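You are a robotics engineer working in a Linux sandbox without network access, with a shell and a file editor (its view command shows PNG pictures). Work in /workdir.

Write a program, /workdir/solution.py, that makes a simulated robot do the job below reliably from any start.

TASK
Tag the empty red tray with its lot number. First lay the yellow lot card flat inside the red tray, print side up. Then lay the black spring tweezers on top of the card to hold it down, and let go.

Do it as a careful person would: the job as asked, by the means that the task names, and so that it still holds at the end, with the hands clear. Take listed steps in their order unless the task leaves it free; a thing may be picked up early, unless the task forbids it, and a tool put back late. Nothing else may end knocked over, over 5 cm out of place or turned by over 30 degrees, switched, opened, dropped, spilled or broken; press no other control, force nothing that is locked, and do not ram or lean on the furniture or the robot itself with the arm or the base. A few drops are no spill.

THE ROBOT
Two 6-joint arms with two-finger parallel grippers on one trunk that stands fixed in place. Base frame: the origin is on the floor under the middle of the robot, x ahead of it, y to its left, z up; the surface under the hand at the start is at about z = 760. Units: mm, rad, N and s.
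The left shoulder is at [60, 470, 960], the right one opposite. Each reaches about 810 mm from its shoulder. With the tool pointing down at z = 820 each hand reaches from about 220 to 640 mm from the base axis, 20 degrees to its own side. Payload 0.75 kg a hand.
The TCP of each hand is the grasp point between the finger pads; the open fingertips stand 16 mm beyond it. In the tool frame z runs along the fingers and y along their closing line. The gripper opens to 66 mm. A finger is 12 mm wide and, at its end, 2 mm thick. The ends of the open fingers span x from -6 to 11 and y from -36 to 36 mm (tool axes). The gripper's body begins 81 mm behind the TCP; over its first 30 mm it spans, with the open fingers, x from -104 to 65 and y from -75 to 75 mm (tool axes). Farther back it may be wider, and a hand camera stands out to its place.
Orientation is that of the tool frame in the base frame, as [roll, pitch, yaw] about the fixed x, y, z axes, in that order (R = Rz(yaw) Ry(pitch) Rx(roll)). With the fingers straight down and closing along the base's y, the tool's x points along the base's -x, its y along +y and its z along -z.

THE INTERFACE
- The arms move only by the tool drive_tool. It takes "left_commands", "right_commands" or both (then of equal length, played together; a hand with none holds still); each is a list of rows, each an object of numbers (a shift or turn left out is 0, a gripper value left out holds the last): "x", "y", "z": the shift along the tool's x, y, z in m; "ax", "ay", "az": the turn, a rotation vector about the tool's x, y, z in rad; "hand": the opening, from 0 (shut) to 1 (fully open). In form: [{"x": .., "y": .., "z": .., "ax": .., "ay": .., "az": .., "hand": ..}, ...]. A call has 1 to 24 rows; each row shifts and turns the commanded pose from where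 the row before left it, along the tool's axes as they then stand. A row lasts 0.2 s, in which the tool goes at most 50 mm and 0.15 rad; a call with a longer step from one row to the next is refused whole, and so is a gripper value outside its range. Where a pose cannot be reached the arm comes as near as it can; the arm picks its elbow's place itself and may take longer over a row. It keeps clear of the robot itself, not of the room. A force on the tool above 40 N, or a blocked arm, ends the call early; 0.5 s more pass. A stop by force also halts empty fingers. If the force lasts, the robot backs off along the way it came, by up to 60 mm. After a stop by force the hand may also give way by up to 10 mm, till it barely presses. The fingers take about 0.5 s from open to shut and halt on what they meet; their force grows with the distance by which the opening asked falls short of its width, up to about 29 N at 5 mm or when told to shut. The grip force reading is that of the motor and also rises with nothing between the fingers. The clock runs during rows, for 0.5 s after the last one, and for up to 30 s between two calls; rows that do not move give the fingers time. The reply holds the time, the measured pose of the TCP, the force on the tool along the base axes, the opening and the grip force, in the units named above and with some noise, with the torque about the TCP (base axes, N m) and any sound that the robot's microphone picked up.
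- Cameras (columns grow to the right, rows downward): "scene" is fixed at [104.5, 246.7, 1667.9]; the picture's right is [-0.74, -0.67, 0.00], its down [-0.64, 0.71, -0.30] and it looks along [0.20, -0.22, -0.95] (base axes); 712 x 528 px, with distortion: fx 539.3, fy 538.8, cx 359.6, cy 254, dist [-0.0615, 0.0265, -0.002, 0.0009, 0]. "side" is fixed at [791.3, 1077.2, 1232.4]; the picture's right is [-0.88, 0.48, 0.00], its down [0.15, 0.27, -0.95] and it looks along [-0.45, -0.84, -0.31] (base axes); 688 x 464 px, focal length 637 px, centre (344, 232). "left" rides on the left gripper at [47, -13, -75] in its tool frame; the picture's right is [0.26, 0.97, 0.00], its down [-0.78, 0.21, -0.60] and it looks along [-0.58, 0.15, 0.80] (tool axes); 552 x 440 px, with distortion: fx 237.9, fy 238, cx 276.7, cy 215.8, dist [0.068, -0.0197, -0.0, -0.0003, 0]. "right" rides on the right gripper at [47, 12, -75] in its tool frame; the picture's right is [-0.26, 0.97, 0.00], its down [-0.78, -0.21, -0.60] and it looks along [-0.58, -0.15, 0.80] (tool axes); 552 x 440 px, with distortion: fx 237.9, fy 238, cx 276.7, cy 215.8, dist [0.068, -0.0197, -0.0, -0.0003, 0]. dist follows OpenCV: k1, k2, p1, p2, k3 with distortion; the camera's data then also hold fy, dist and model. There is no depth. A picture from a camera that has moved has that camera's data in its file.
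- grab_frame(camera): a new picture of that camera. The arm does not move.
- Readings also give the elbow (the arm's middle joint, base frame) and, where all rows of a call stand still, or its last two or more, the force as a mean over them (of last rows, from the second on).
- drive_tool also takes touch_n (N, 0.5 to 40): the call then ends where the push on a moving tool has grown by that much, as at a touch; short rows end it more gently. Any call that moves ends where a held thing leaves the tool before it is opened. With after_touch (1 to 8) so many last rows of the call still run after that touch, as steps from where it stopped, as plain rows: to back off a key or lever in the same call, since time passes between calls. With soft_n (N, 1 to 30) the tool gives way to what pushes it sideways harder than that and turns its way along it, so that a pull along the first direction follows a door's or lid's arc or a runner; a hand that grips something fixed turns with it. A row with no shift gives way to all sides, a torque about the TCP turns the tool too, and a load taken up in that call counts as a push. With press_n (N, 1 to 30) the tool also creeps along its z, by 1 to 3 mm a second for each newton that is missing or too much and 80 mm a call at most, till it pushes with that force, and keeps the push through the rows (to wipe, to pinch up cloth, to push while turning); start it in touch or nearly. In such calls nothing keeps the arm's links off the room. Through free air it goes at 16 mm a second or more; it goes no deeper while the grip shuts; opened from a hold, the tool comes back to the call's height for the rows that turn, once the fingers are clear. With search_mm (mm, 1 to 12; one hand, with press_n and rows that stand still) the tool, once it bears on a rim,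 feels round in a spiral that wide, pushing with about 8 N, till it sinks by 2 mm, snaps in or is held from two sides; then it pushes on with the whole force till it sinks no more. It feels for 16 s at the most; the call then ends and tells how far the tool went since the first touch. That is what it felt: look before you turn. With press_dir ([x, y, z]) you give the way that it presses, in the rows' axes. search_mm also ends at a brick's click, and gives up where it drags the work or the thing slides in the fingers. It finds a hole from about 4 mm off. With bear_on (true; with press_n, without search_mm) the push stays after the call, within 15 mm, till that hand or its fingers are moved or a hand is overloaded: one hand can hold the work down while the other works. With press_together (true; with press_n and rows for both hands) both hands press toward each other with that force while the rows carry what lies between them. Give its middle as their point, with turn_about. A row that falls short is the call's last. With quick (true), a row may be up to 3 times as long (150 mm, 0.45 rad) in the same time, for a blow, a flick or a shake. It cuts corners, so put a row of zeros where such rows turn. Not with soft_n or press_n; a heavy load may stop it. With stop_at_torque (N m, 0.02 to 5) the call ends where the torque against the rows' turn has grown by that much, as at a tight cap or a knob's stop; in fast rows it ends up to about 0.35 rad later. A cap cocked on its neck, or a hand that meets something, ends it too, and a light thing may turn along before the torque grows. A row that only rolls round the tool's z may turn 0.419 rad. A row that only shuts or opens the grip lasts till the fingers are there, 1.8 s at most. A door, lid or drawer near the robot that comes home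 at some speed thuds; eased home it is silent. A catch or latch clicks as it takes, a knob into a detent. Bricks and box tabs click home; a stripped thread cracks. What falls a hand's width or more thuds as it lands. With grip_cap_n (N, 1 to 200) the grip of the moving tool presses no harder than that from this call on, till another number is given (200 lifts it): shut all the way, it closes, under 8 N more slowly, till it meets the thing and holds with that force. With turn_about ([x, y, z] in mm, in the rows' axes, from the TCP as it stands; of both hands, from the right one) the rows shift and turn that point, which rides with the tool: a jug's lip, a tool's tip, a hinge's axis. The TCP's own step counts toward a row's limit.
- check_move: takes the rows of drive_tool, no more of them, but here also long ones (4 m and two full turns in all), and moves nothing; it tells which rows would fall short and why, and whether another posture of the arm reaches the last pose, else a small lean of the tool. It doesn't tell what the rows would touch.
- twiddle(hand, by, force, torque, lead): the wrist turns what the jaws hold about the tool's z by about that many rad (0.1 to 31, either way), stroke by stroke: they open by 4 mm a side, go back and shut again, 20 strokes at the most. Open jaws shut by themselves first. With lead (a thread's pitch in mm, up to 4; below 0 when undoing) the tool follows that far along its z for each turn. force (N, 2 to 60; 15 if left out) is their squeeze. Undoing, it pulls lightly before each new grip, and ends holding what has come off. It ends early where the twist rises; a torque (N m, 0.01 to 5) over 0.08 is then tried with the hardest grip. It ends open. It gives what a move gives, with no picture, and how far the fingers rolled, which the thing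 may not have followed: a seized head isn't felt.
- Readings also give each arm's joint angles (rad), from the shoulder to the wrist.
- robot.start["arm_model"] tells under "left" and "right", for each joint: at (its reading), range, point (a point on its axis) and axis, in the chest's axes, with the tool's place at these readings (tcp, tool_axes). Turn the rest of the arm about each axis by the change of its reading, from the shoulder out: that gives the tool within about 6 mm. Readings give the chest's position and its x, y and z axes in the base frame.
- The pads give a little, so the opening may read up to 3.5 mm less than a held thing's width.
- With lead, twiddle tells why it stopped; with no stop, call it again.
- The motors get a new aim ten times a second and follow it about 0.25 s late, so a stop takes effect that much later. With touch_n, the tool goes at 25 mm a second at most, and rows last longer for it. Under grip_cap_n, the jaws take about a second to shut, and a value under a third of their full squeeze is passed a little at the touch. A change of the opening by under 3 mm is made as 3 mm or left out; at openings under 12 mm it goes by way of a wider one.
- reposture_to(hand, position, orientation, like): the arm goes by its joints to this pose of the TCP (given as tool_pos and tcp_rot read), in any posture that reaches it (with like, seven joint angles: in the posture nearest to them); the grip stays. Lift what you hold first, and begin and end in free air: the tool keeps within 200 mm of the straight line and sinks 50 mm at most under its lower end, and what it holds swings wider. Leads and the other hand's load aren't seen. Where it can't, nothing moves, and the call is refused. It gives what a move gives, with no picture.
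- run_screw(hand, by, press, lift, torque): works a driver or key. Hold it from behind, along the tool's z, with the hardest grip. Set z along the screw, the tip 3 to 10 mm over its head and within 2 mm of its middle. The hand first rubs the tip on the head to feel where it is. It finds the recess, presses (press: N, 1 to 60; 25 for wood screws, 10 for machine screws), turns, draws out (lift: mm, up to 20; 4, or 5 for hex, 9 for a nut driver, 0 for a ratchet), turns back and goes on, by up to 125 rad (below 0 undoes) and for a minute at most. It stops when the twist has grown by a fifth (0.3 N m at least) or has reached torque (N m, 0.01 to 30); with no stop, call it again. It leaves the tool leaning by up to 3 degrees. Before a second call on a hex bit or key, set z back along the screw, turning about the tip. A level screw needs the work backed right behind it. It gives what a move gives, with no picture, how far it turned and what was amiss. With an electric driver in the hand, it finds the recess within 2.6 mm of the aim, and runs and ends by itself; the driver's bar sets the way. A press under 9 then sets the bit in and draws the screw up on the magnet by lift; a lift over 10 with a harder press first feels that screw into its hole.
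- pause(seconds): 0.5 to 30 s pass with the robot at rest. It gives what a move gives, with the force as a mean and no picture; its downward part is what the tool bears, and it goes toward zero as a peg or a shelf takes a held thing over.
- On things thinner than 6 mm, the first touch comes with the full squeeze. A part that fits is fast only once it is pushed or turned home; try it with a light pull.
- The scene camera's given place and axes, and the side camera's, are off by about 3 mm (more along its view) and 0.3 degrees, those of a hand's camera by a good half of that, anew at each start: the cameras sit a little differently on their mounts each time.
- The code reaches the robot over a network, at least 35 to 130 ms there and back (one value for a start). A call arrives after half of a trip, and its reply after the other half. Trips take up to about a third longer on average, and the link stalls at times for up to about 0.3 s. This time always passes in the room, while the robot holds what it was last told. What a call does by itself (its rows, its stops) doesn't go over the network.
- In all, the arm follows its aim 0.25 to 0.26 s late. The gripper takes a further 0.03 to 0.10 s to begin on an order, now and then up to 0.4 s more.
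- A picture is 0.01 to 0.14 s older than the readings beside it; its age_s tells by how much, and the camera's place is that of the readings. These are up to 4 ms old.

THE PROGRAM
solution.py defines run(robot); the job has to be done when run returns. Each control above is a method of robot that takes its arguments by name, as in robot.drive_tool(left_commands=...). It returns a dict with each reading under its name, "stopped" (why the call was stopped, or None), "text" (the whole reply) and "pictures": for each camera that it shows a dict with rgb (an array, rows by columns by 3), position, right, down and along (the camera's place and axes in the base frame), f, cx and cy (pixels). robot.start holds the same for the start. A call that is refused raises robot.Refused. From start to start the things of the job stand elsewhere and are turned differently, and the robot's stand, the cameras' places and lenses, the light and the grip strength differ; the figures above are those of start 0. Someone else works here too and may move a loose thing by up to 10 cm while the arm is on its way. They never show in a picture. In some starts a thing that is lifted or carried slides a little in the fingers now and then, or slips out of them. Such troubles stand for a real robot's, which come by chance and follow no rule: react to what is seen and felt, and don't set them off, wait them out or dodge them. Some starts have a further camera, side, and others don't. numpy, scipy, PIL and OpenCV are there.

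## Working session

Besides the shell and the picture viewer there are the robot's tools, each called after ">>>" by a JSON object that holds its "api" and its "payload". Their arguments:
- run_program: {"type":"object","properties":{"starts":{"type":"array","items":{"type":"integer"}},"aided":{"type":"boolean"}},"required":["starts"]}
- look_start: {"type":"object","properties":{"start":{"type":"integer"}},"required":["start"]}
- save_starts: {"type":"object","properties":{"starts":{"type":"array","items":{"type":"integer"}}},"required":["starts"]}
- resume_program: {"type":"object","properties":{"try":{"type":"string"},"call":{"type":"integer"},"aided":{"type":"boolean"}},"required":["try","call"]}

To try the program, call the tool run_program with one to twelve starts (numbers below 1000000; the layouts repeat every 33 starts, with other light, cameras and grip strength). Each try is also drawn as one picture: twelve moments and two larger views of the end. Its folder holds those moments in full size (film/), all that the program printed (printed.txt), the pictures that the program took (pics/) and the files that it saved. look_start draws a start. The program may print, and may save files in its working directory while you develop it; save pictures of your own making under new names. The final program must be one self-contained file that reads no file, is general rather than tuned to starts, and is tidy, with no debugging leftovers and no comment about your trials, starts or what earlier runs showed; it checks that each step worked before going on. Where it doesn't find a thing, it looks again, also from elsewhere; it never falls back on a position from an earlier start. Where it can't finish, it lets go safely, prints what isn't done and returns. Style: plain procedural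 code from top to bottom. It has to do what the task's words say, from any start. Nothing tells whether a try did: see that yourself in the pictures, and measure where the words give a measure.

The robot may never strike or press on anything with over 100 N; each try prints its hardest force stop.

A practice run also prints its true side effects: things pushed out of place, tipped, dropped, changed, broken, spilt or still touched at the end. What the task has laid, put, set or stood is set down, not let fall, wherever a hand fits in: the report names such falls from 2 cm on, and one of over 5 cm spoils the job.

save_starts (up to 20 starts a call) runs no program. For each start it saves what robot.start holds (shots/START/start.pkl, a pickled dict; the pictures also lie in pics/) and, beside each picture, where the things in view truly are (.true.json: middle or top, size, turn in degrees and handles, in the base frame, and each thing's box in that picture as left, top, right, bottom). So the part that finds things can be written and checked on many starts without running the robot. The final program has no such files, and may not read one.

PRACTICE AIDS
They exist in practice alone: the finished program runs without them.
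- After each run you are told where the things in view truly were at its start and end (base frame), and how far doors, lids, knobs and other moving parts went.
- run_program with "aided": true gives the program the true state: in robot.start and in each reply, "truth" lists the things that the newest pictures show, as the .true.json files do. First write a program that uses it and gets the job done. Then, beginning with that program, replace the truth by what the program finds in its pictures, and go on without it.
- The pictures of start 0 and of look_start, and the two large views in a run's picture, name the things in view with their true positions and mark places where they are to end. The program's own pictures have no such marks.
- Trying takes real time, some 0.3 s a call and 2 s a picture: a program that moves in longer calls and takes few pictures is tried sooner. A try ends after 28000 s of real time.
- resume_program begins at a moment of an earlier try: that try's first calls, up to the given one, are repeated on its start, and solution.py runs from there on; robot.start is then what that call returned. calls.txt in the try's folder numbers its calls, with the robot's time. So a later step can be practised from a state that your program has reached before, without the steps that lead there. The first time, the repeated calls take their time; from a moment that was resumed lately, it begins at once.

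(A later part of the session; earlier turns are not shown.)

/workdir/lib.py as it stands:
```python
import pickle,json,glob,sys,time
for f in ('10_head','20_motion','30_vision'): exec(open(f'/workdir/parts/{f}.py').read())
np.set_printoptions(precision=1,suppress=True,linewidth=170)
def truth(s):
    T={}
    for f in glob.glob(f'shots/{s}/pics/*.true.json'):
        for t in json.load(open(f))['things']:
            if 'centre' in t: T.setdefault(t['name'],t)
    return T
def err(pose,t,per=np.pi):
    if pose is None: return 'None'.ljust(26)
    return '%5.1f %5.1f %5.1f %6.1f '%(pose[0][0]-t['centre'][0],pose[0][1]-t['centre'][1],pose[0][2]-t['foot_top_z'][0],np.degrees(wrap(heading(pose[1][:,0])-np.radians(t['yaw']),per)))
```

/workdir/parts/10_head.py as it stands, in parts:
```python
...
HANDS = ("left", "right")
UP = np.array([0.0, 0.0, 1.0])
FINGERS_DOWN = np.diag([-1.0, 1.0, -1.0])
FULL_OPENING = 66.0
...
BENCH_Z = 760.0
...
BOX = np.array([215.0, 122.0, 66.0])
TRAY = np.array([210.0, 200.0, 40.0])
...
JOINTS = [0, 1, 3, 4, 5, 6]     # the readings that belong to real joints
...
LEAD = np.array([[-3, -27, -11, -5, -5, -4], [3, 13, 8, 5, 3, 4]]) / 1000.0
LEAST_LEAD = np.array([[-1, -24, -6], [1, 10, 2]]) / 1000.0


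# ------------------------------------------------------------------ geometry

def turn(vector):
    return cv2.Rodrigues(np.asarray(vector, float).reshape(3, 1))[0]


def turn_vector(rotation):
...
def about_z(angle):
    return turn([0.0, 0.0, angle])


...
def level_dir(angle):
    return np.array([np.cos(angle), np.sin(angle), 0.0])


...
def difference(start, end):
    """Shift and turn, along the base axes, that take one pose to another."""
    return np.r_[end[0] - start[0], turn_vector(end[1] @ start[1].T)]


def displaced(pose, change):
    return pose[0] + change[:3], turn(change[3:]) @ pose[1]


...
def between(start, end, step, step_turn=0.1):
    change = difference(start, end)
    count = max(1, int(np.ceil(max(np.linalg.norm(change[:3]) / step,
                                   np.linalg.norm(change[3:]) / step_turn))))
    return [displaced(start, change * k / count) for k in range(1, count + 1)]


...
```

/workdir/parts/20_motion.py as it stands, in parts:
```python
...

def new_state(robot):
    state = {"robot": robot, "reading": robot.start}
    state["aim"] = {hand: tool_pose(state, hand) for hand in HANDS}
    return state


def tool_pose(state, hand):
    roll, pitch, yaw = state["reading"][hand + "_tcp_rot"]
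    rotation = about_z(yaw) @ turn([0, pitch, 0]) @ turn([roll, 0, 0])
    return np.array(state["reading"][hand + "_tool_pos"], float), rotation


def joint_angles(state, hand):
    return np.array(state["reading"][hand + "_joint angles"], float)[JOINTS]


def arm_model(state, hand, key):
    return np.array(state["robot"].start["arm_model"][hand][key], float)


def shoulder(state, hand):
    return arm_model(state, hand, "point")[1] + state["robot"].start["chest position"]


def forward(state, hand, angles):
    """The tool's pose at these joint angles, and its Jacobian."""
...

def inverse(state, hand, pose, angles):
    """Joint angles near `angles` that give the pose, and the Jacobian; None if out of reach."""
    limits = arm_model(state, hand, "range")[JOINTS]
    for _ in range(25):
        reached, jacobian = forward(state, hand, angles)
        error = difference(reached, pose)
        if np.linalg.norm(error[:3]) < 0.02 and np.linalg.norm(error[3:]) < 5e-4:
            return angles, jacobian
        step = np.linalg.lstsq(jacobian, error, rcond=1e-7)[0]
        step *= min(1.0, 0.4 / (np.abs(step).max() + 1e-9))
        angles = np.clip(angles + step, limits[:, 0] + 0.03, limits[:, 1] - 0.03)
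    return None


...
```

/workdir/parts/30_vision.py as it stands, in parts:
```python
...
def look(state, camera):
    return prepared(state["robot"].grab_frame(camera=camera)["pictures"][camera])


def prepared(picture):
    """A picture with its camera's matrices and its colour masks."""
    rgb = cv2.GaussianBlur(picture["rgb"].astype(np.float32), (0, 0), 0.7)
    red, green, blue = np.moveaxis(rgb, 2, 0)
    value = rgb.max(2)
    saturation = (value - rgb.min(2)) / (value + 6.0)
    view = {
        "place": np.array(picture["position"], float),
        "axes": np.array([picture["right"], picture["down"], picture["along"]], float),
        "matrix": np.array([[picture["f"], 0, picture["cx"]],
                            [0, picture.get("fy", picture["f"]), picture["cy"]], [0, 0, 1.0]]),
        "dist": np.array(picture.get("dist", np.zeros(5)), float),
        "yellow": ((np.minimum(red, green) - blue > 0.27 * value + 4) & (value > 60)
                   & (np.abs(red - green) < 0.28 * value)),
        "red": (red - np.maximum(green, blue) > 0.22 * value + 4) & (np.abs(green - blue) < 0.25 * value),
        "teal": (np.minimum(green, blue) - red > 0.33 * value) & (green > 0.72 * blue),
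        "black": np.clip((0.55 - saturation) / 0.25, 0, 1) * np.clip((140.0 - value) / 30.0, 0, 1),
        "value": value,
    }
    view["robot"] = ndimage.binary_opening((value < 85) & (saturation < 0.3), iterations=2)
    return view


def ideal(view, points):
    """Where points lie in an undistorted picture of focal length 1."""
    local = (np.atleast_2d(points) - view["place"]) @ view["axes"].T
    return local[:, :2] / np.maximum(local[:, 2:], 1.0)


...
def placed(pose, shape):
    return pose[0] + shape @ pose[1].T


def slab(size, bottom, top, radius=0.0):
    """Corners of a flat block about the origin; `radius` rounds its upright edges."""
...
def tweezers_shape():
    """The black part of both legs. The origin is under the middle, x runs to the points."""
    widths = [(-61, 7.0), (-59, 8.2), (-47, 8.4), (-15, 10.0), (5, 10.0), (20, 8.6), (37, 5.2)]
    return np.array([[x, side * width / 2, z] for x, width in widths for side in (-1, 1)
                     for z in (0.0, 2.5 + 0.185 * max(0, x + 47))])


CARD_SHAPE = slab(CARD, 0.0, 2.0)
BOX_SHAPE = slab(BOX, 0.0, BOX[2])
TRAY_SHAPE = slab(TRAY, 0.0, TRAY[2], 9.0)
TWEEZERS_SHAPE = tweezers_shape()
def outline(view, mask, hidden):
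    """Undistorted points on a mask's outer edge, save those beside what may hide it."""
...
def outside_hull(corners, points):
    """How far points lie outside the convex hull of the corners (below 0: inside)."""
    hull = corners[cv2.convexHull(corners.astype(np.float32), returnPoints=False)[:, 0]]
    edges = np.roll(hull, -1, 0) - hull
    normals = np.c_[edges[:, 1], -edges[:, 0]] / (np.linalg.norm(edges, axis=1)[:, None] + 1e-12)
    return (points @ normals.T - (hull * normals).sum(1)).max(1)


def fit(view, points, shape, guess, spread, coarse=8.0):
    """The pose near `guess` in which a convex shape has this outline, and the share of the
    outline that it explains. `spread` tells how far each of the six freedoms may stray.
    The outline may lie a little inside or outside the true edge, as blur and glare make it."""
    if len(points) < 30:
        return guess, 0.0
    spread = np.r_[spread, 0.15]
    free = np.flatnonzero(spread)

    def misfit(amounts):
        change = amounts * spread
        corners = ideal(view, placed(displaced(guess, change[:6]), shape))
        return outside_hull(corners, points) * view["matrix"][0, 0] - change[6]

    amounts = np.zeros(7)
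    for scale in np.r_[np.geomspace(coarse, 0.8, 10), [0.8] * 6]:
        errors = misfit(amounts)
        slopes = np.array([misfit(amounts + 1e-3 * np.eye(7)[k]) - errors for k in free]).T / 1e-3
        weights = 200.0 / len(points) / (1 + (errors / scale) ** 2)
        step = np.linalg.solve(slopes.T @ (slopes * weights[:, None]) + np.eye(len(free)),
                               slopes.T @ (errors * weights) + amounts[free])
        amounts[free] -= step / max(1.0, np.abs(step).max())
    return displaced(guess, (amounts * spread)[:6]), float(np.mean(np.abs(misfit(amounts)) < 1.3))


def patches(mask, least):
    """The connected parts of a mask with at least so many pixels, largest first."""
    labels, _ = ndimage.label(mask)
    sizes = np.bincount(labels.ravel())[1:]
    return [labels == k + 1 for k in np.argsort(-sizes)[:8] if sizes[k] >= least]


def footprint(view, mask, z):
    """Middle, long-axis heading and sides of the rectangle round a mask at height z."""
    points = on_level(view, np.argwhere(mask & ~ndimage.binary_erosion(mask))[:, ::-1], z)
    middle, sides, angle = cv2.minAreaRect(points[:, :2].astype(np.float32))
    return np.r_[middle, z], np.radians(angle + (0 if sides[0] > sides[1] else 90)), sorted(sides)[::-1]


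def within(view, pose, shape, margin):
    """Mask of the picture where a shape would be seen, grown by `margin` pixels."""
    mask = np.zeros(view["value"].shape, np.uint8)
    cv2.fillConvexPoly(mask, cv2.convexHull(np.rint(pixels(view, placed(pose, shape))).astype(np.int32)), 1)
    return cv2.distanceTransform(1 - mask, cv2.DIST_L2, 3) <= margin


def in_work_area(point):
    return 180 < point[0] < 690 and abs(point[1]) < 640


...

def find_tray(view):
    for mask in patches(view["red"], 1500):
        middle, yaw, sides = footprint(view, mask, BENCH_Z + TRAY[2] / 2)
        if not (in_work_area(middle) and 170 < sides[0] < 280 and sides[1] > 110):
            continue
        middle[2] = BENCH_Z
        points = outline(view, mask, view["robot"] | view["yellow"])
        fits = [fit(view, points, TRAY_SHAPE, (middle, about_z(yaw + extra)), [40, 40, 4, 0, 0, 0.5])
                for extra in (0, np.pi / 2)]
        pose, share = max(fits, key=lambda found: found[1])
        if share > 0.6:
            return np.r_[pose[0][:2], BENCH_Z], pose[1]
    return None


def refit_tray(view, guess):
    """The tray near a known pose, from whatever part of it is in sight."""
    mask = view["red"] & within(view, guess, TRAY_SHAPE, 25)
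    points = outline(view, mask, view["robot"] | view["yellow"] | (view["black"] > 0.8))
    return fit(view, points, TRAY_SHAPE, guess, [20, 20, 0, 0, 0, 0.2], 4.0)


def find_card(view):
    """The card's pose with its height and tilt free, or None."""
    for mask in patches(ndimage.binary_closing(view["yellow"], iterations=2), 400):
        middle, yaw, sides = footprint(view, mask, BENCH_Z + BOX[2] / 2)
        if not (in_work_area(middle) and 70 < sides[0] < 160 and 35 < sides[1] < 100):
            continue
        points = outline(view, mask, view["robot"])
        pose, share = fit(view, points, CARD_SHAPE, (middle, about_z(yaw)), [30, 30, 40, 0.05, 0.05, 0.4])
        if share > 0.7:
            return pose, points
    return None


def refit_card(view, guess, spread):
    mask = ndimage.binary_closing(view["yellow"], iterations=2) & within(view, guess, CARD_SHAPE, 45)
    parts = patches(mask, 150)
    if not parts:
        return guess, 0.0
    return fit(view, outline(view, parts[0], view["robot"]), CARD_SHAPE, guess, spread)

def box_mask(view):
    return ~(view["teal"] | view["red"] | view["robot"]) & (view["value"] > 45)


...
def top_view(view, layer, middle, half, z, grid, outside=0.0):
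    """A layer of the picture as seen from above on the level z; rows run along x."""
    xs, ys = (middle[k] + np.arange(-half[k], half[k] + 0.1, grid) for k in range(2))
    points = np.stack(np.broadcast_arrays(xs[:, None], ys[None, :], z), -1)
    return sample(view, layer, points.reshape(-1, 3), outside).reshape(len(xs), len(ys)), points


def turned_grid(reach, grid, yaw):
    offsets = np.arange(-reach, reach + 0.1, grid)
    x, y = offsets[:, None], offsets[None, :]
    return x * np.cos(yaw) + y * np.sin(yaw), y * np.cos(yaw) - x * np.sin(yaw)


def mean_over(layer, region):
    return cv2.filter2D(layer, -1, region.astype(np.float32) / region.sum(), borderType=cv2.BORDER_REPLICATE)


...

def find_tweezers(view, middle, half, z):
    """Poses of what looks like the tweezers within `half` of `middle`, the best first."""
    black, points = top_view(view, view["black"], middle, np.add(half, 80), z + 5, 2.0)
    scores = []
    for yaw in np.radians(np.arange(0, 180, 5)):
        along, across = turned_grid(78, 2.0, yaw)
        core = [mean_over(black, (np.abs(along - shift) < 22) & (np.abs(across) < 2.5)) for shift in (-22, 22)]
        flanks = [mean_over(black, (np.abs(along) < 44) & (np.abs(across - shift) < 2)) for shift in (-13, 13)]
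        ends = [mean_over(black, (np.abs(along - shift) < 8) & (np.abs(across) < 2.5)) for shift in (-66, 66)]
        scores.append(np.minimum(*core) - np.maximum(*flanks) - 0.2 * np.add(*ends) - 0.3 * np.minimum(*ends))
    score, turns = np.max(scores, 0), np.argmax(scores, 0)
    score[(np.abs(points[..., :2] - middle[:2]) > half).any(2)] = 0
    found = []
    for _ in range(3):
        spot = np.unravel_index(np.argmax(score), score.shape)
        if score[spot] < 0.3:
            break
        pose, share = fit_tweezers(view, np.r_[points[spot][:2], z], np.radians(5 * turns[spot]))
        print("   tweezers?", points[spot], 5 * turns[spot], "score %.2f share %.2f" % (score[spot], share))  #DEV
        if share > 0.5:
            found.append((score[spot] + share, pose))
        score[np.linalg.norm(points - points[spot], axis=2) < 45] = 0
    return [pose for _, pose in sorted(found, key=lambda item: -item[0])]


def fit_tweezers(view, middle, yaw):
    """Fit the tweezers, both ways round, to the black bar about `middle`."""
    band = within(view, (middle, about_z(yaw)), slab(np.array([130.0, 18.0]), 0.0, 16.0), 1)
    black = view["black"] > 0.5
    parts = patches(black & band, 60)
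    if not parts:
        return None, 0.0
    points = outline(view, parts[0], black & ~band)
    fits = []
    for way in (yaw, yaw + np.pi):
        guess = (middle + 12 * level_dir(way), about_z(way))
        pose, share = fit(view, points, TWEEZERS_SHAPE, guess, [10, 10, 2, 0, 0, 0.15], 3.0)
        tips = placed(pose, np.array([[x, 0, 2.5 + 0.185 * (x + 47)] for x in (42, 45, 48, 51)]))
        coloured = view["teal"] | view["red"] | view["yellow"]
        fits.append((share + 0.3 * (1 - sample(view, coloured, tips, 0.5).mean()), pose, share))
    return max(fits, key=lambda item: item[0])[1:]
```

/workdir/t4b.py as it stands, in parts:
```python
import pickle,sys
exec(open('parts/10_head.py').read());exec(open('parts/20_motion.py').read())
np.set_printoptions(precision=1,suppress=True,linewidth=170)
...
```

View /workdir/v/a.png

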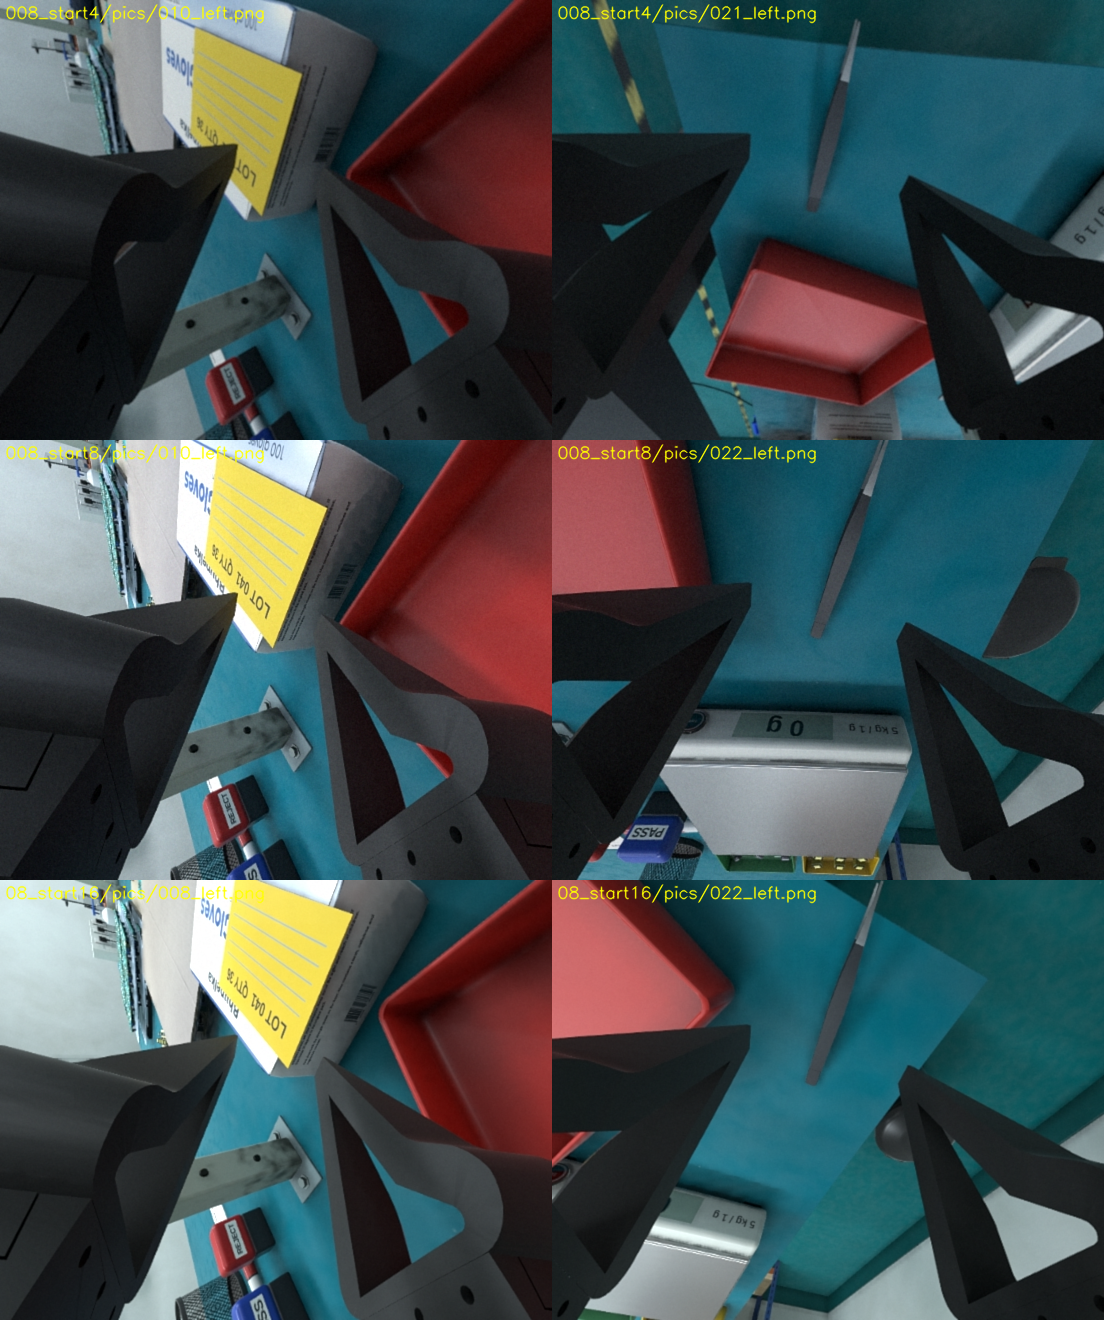

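```bash
cd /workdir; cp -r parts parts_v1; python3 - <<'E'
import re
p='parts/10_head.py'; s=open(p).read()
s=s.replace('''LEAST_LEAD = np.array([[-1, -24, -6], [1, 10, 2]]) / 1000.0
''','''LEAST_LEAD = np.array([[-1, -24, -6], [1, 10, 2]]) / 1000.0
OFFSET_SPREAD = np.radians([0.7, 0.7, 0.7, 2.2, 1.2, 1.6])     # how far the joints' readings may err
LEAST_ELBOW = 0.8               # a straighter arm cannot tell forces from friction
PARKING = {"left": (260.0, 600.0, 1050.0), "right": (260.0, -600.0, 1050.0)}


class Setback(Exception):
    """A step did not work; the job goes on from a fresh look."""
''')
open(p,'w').write(s)

p='parts/20_motion.py'; s=open(p).read()
a=s.index('def new_state'); b=s.index('def joint_angles')
s=s[:a]+'''def new_state(robot):
    state = {"robot": robot, "reading": robot.start, "offsets": {hand: np.zeros(6) for hand in HANDS}}
    state["aim"] = {hand: read_pose(state, hand) for hand in HANDS}
    return state


def read_pose(state, hand):
    roll, pitch, yaw = state["reading"][hand + "_tcp_rot"]
    rotation = about_z(yaw) @ turn([0, pitch, 0]) @ turn([roll, 0, 0])
    return np.array(state["reading"][hand + "_tool_pos"], float), rotation


def tool_pose(state, hand):
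    """Where the tool is: its reading, put right by the joints' offsets as far as they are known."""
    change = effect(state, hand, joint_angles(state, hand), state["offsets"][hand])
    return displaced(read_pose(state, hand), change)


'''+s[b:]
a=s.index('def inverse')
s=s[:a]+'''def effect(state, hand, angles, change):
    """How the tool moves when the joints change by so much."""
    return difference(forward(state, hand, angles)[0], forward(state, hand, angles + change)[0])


def inverse(state, hand, pose, angles):
    """Joint angles near `angles` that give the pose; None if it is out of reach."""
    limits = arm_model(state, hand, "range")[JOINTS]
    for _ in range(25):
        reached, jacobian = forward(state, hand, angles)
        error = difference(reached, pose)
        if np.linalg.norm(error[:3]) < 0.02 and np.linalg.norm(error[3:]) < 5e-4:
            return angles
        step = np.linalg.lstsq(jacobian, error, rcond=1e-7)[0]
        step *= min(1.0, 0.4 / (np.abs(step).max() + 1e-9))
        angles = np.clip(angles + step, limits[:, 0] + 0.08, limits[:, 1] - 0.08)
    return None


def route(state, hand, targets, step, step_turn=0.1):
    """Poses on straight lines from the tool through the targets, and the joint angles
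    at each of them; the angles are None if one is out of reach."""
    poses = [tool_pose(state, hand)]
    for target in targets:
        poses += between(poses[-1], target, step, step_turn)
    angles = [joint_angles(state, hand) + state["offsets"][hand]]
    for pose in poses:
        angles.append(inverse(state, hand, pose, angles[-1]))
        if angles[-1] is None:
            return poses, None
    return poses, np.array(angles[1:])


def within_reach(state, hand, targets):
    angles = route(state, hand, targets, 150.0, 0.5)[1]
    return angles is not None and angles[1:, 2].min() > LEAST_ELBOW


def drive(state, hand, aims, opening=None, **options):
    """Send the tool's aim through these poses. Returns why it stopped early, or None."""
    poses = [state["aim"][hand]]
    for aim in aims:
        poses += between(poses[-1], aim, 48.0, 0.145)
    openings = np.broadcast_to(opening, len(aims))
    rows = []
    for count, (before, after) in enumerate(zip(poses, poses[1:])):
        change = difference(before, after)
        values = np.r_[before[1].T @ change[:3] / 1000.0, before[1].T @ change[3:]]
        rows.append(dict(zip(("x", "y", "z", "ax", "ay", "az"), map(float, values))))
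        if opening is not None:
            rows[-1]["hand"] = float(openings[min(count, len(aims) - 1)] / FULL_OPENING)
    for first in range(0, len(rows), 24):
        reply = state["robot"].drive_tool(**{hand + "_commands": rows[first:first + 24]}, **options)
        state["reading"] = reply
        if reply["stopped"] or "out of reach" in reply["text"]:
            state["aim"][hand] = read_pose(state, hand)
            print("STOP", reply["stopped"], [k for k in reply if "out of" in k])  #DEV
            return reply["stopped"] or "out of reach"
    state["aim"][hand] = poses[-1]
    return None


def lag(state, hand):
    """How far each joint is behind its aim."""
    jacobian = forward(state, hand, joint_angles(state, hand))[1]
    return np.linalg.lstsq(jacobian, difference(read_pose(state, hand), state["aim"][hand]), rcond=None)[0]


def follow(state, hand, targets, step=25.0, opening=None, **options):
    """Move along straight lines through the targets, with each joint's aim leading it
    by what its friction holds back."""
    poses, angles = route(state, hand, targets, step)
    if angles is None:
        raise Setback("a pose is out of reach")
    lead = np.clip(lag(state, hand), *LEAD)
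    aims = []
    for count, change in enumerate(np.diff(angles, axis=0), 1):
        lead = np.clip(lead + 12 * change, *LEAD)
        for k in (0, 1) if count == 1 else (count,):
            aims.append(displaced(poses[k], effect(state, hand, angles[k], lead - state["offsets"][hand])))
    stopped = drive(state, hand, aims + aims[-1:], opening, **options)
    if stopped:
        raise Setback("the %s arm was stopped: %s" % (hand, stopped))


def correct(state, hand, position, tolerance):
    """Nudge the three big joints until the TCP is at `position`, or comes no nearer."""
    nearest, vain = np.inf, 0
    for _ in range(6):
        missing = position - tool_pose(state, hand)[0]
        distance = np.linalg.norm(missing)
        print("   correct", position, -missing, state["reading"][hand + "_wrist_force"])  #DEV
        vain = vain + 1 if distance > nearest - 0.3 else 0
        nearest = min(nearest, distance)
        if distance < tolerance or distance > 12 or vain == 2:
            return
        jacobian = forward(state, hand, joint_angles(state, hand))[1][:, :3]
        change = np.linalg.solve(jacobian[:3], missing)
        behind = lag(state, hand)[:3]
        lead = np.where(change > 0, np.maximum(behind, LEAST_LEAD[1]), np.minimum(behind, LEAST_LEAD[0]))
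        wanted = np.abs(change) * np.linalg.norm(jacobian[:3], axis=0) > tolerance / 2
        push = np.where(wanted, lead - behind + 0.85 * change, 0.0)
        drive(state, hand, [displaced(state["aim"][hand], jacobian @ push)] * 2)


def settle(state, hand, target, tolerance=2.0, step=20.0, opening=None):
    follow(state, hand, [target], step, opening)
    correct(state, hand, target[0], tolerance)
    if np.linalg.norm(tool_pose(state, hand)[0] - target[0]) > tolerance + 6:
        raise Setback("the %s hand did not get to its place" % hand)


def set_opening(state, hand, opening, **options):
    drive(state, hand, [state["aim"][hand]] * 2, opening, **options)


def park(state, hand):
    """Lift the hand clear and take it out to its side, where it hides nothing."""
    pose = tool_pose(state, hand)
    place = np.array(PARKING[hand])
    if np.linalg.norm(pose[0] - place) < 30:
        return
    inward = (shoulder(state, hand) - pose[0]) * [1, 1, 0]
    height = max(0.0, BENCH_Z + 150 - pose[0][2])
    clear = (pose[0] + UP * height + 0.1 * height * inward / np.linalg.norm(inward), pose[1])
    follow(state, hand, [clear, (place, FINGERS_DOWN)], 42.0)
'''
open(p,'w').write(s)

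p='parts/30_vision.py'; s=open(p).read()
s=s.replace('''    return prepared(state["robot"].grab_frame(camera=camera)["pictures"][camera])
''','''    """A new picture. A hand's camera is placed by the joints' offsets as far as they are known."""
    view = prepared(state["robot"].grab_frame(camera=camera)["pictures"][camera])
    if camera in HANDS:
        read, pose = read_pose(state, camera), tool_pose(state, camera)
        twist = pose[1] @ read[1].T
        view["place"] = pose[0] + twist @ (view["place"] - read[0])
        view["axes"] = view["axes"] @ twist.T
        play = forward(state, camera, joint_angles(state, camera))[1] * OFFSET_SPREAD
        play[:3] += np.cross(play[3:].T, view["place"] - pose[0]).T
        view["play"] = play
    return view
''')
s=s.replace('''    view["robot"] = nd''','''    view["coloured"] = view["teal"] | view["red"] | view["yellow"]
    view["robot"] = nd''')
s=s.replace('''"""The black part of both legs. The''','''"""Both legs. The''')
s=s.replace("(20, 8.6), (37, 5.2)]","(20, 8.6), (37, 5.2), (61, 1.0)]")
a=s.index('def fit('); b=s.index('def patches')
s=s[:a]+'''def fit(view, points, shape, guess, spread, coarse=8.0, play=0.0):
    """Fit a convex shape near `guess` to an outline. `spread` tells how far each of its six
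    freedoms may stray, `play` how far the joints that carry the camera may. The outline may
    lie a little inside or outside the true edge, as blur and glare make it.

    Returns the pose, the share of the outline that it explains, and the joints' change."""
    if len(points) < 30:
        return guess, 0.0, np.zeros(6)
    spread = np.r_[spread, 0.15, np.full(6, play)]
    free = np.flatnonzero(spread)

    def misfit(amounts):
        change = amounts * spread
        camera = view
        if play:
            place, axes = displaced((view["place"], view["axes"].T), view["play"] @ change[7:])
            camera = {"place": place, "axes": axes.T}
        corners = ideal(camera, placed(displaced(guess, change[:6]), shape))
        return outside_hull(corners, points) * view["matrix"][0, 0] - change[6]

    amounts = np.zeros(len(spread))
    for scale in np.r_[np.geomspace(coarse, 0.8, 14), [0.8] * 6]:
        errors = misfit(amounts)
        slopes = np.array([misfit(amounts + 1e-3 * np.eye(len(spread))[k]) - errors for k in free]).T / 1e-3
        weights = 200.0 / len(points) / (1 + (errors / scale) ** 2)
        step = np.linalg.solve(slopes.T @ (slopes * weights[:, None]) + np.eye(len(free)),
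                               slopes.T @ (errors * weights) + amounts[free])
        amounts[free] -= step / max(1.0, np.abs(step).max())
    change = amounts * spread
    share = float(np.mean(np.abs(misfit(amounts)) < 1.3))
    return displaced(guess, change[:6]), share, change[7:] * OFFSET_SPREAD


'''+s[b:]
a=s.index('def find_tray'); b=s.index('def box_mask')
s=s[:a]+'''def find_tray(view):
    for mask in patches(view["red"], 1500):
        middle, yaw, sides = footprint(view, mask, BENCH_Z + TRAY[2] / 2)
        if not (in_work_area(middle) and 170 < sides[0] < 300 and sides[1] > 110):
            continue
        middle[2] = BENCH_Z
        points = outline(view, mask, view["robot"] | view["yellow"])
        fits = [fit(view, points, TRAY_SHAPE, (middle, about_z(yaw + extra)), [40, 40, 4, 0, 0, 0.5])
                for extra in (0, np.pi / 2)]
        pose, share, _ = max(fits, key=lambda found: found[1])
        if share > 0.6:
            return np.r_[pose[0][:2], BENCH_Z], pose[1]
    return None


def tray_outline(view, tray, margin):
    """The outline of whatever part of the tray is in sight near a known pose."""
    parts = patches(view["red"] & within(view, tray, TRAY_SHAPE, margin), 1200)
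    if not parts:
        return np.zeros((0, 2))
    return outline(view, np.any(parts, 0), view["robot"] | view["yellow"])


def card_mask(view):
    return ndimage.binary_closing(view["yellow"], iterations=4) | view["yellow"]


def find_card(view):
    """The card's pose with its height and tilt free, and its outline; or None."""
    for mask in patches(card_mask(view), 400):
        middle, yaw, sides = footprint(view, mask, BENCH_Z + BOX[2] / 2)
        if not (in_work_area(middle) and 70 < sides[0] < 160 and 35 < sides[1] < 100):
            continue
        points = outline(view, mask, view["robot"])
        pose, share, _ = fit(view, points, CARD_SHAPE, (middle, about_z(yaw)), [30, 30, 40, 0.05, 0.05, 0.4])
        if share > 0.7:
            return pose, points
    return None


def card_outline(view, card, margin):
    """The outline of whatever part of the card is in sight near a known pose."""
    mask = card_mask(view)
    near = within(view, card, CARD_SHAPE, margin)
    parts = [part for part in patches(mask, 150) if (part & near).sum() > 0.5 * part.sum()]
    return outline(view, parts[0], view["robot"]) if parts else np.zeros((0, 2))


'''+s[b:]
s=s.replace("return guess, 0.0\n    points = outline(view, parts[0], view[\"robot\"] | view[\"yellow\"] | (mask & ~band))\n    return fit(view, points, BOX_SHAPE, guess, spread, 3.0)","return guess, 0.0\n    points = outline(view, parts[0], view[\"robot\"] | view[\"yellow\"] | (mask & ~band))\n    return fit(view, points, BOX_SHAPE, guess, spread, 3.0)[:2]")
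a=s.index('def find_tweezers')
s=s[:a]+'''def find_tweezers(view, middle, half, z):
    """Poses of what looks like the tweezers within `half` of `middle`, the best first:
    a black bar with a coloured ground on both sides."""
    black, points = top_view(view, view["black"], middle, np.add(half, 80), z + 5, 2.0)
    ground, _ = top_view(view, view["coloured"], middle, np.add(half, 80), z + 5, 2.0, 0.5)
    scores = []
    for yaw in np.radians(np.arange(0, 180, 5)):
        along, across = turned_grid(86, 2.0, yaw)
        core = [mean_over(black, (np.abs(along - shift) < 22) & (np.abs(across) < 2.5)) for shift in (-22, 22)]
        flanks = [mean_over(ground, (np.abs(along) < 44) & (np.abs(across - shift) < 2)) for shift in (-14, 14)]
        ends = [mean_over(black, (np.abs(along - shift) < 8) & (np.abs(across) < 2.5)) for shift in (-74, 74)]
        scores.append(np.minimum(*core) - 0.7 * (1 - np.minimum(*flanks)) - 0.25 * np.add(*ends))
    score, turns = np.max(scores, 0), np.argmax(scores, 0)
    score[(np.abs(points[..., :2] - middle[:2]) > half).any(2)] = 0
    found = []
    for _ in range(4):
        spot = np.unravel_index(np.argmax(score), score.shape)
        if score[spot] < 0.3:
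            break
        pose, share = fit_tweezers(view, np.r_[points[spot][:2], z], np.radians(5 * turns[spot]))
        print("   tweezers?", points[spot], 5 * turns[spot], "score %.2f share %.2f" % (score[spot], share))  #DEV
        if share > 0.45:
            found.append((score[spot] + 0.4 * share, pose))
        score[np.linalg.norm(points - points[spot], axis=2) < 45] = 0
    return [pose for _, pose in sorted(found, key=lambda item: -item[0])]


def fit_tweezers(view, middle, yaw):
    """Fit the tweezers, both ways round, to the bar about `middle`."""
    band = within(view, (middle, about_z(yaw)), slab(np.array([150.0, 18.0]), 0.0, 18.0), 1)
    plain = ~view["coloured"]
    parts = patches(plain & band, 60)
    if not parts:
        return None, 0.0
    points = outline(view, parts[0], plain & ~band)
    fits = [fit(view, points, TWEEZERS_SHAPE, (middle + 8 * level_dir(way), about_z(way)), [10, 10, 2, 0, 0, 0.15], 6.0)
            for way in (yaw, yaw + np.pi)]
    misfits = [np.minimum(np.abs(outside_hull(ideal(view, placed(pose, TWEEZERS_SHAPE)), points)), 0.012).mean()
               if share else np.inf for pose, share, _ in fits]
    return fits[int(np.argmin(misfits))][:2]
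'''
open(p,'w').write(s)
E
cat > t6.py <<'E'
exec(open('lib.py').read())
import builtins
V='-v' in sys.argv
def print(*a,**k):
    if V or not str(a[0]).startswith('   '): builtins.print(*a,**k)
for s in (2,4,7,8,12,16,21,28):
    d=pickle.load(open(f'runs/008_start{s}/log.pkl','rb'))
    T={t['name'].split()[-1]:t for t in d['start']['truth'] if 'centre' in t and 'size' in t}
    pics=[(l['args']['camera'],prepared(l['r']['pictures'][l['args']['camera']]),l) for l in d['log'] if l['call']=='grab_frame']
    t=T['tweezers']
    t0=time.process_time()
    print(s,'scene',[err(x,t,2*np.pi) for x in find_tweezers(pics[0][1],np.array([430,0,0.]),(210,560),760.)],'%.1f'%(time.process_time()-t0))
    for cam,h,l in pics[4:6]:
        tw=find_tweezers(h,np.array(t['centre']),(40,40),760.)
        print('  hand tw',[err(x,t,2*np.pi) for x in tw])
E
python3 t6.py -v
```

```text
   tweezers? [ 234. -332.  765.] 105 score 0.80 share 0.00
   tweezers? [244.   0. 765.] 90 score 0.73 share 0.95
   tweezers? [344. 186. 765.] 0 score 0.73 share 0.99
   tweezers? [238. 208. 765.] 75 score 0.54 share 0.44
2 scene [' -3.1  -3.8  -0.1 -178.6 ', '-106.5 -179.3  -0.4   91.7 '] 1.9
   tweezers? [365. 156. 765.] 55 score 0.39 share 0.30
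  hand tw []
   tweezers? [391. 176. 765.] 60 score 0.36 share 0.24
  hand tw []
   tweezers? [344. 406. 765.] 80 score 0.98 share 0.95
   tweezers? [ 234. -192.  765.] 105 score 0.83 share 0.53
   tweezers? [230. 134. 765.] 90 score 0.82 share 0.68
   tweezers? [244. 186. 765.] 65 score 0.64 share 0.58
4 scene [' -0.2   6.0   0.3  178.1 ', '-112.5 -264.2  -0.2 -173.3 ', '-109.5 -597.4   0.3 -161.2 ', '-101.2 -206.7   0.2  -11.2 '] 1.9
   tweezers? [343. 394. 765.] 80 score 0.96 share 0.93
  hand tw [' -0.5  -0.5  -2.7   -0.1 ']
   tweezers? [343. 396. 765.] 80 score 0.96 share 0.83
  hand tw [' -0.0   0.4  -2.7    0.2 ']
   tweezers? [396. 336. 765.] 125 score 0.96 share 1.00
   tweezers? [236. 272. 765.] 100 score 0.88 share 0.95
   tweezers? [236. 128. 765.] 80 score 0.84 share 0.84
   tweezers? [236. 226. 765.] 100 score 0.77 share 0.92
7 scene [' -2.7  -3.6  -0.3 -178.4 ', '-166.6 -71.8   0.2  -34.6 ', '-167.2 -205.9   0.7  -39.9 ', '-166.6 -108.2   0.7  -34.4 '] 2.0
   tweezers? [395. 348. 765.] 125 score 0.99 share 1.00
  hand tw ['  0.5   2.0  -4.7   -3.3 ']
   tweezers? [395. 348. 765.] 125 score 1.00 share 0.98
   tweezers? [421. 310. 765.] 120 score 0.36 share 0.99
  hand tw ['  0.1   0.6  -4.2   -3.4 ', '  2.8  -3.0  -5.7   -3.6 ']
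   tweezers? [402. 276. 765.] 165 score 0.91 share 1.00
   tweezers? [308. 208. 765.] 175 score 0.53 share 0.84
   tweezers? [448.  36. 765.] 85 score 0.45 share 0.78
   tweezers? [354. 204. 765.] 0 score 0.42 share 0.63
8 scene ['  2.9  -3.8  -0.1  178.6 ', '-76.7 -74.9  -0.3   11.8 ', ' 50.1 -257.9  -0.1  100.9 ', '-39.8 -82.1   0.6 -167.7 '] 1.9
   tweezers? [405. 280. 765.] 160 score 0.99 share 0.97
  hand tw ['  9.2  -0.5  -2.8   -3.2 ']
   tweezers? [401. 280. 765.] 160 score 0.97 share 0.96
  hand tw [' 11.2  -2.4  -4.8   -3.4 ']
   tweezers? [494. 324. 765.] 80 score 0.64 share 0.98
   tweezers? [350.  36. 765.] 5 score 0.48 share 0.73
   tweezers? [444.  52. 765.] 10 score 0.43 share 0.57
   tweezers? [398.  44. 765.] 5 score 0.41 share 0.67
12 scene ['  1.7  -0.8  -0.3   -0.6 ', '-134.4 -295.7   0.3  -74.1 ', '-94.8 -289.3   0.9  -73.1 ', '-54.2 -291.2   0.4  -70.1 '] 2.0
   tweezers? [493. 330. 765.] 80 score 0.98 share 0.98
  hand tw [' -0.6  -3.9  -0.3    1.0 ']
   tweezers? [493. 330. 765.] 80 score 0.96 share 0.98
  hand tw [' -0.3  -3.5   0.2    1.1 ']
   tweezers? [308. 276. 765.] 5 score 0.94 share 0.98
   tweezers? [428. -28. 765.] 60 score 0.41 share 0.99
   tweezers? [348. -36. 765.] 155 score 0.39 share 0.44
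   tweezers? [294.  -8. 765.] 150 score 0.39 share 0.88
16 scene ['  3.7  -0.5  -0.6  178.1 ', '137.5 -295.6  -0.1   58.0 ', '-17.6 -269.6   0.3  151.5 '] 2.0
   tweezers? [315. 277. 765.] 5 score 0.94 share 0.90
  hand tw [' 10.0   1.8  -3.6   -3.2 ']
   tweezers? [313. 273. 765.] 0 score 0.99 share 0.97
  hand tw [' 12.8  -0.5  -4.6   -3.8 ']
   tweezers? [494. 314. 765.] 85 score 0.90 share 0.96
   tweezers? [502.  32. 765.] 85 score 0.55 share 0.74
   tweezers? [336. -12. 765.] 175 score 0.51 share 0.99
   tweezers? [282.  42. 765.] 85 score 0.49 share 0.00
21 scene ['  0.9 -12.1  -0.1 -179.9 ', '-151.6 -331.4  -0.2   89.0 ', '  8.2 -281.3  -0.4 -177.9 '] 2.1
   tweezers? [491. 310. 765.] 85 score 0.99 share 0.98
  hand tw [' -1.7  -9.7  -2.2   -0.2 ']
   tweezers? [493. 316. 765.] 85 score 1.00 share 0.98
  hand tw [' -0.8  -9.9  -3.1   -0.0 ']
   tweezers? [402. 452. 765.] 170 score 0.93 share 0.99
   tweezers? [368. 124. 765.] 160 score 0.58 share 0.00
   tweezers? [442. 148. 765.] 70 score 0.52 share 0.00
   tweezers? [310. 142. 765.] 160 score 0.50 share 0.00
28 scene [' -5.6   3.8  -0.7    0.4 '] 1.8
   tweezers? [405. 445. 765.] 175 score 0.99 share 0.99
  hand tw ['  2.0  -3.1  -1.6    1.9 ']
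   tweezers? [405. 447. 765.] 175 score 1.00 share 0.97
  hand tw ['  0.8  -0.4  -1.5    2.1 ']
```

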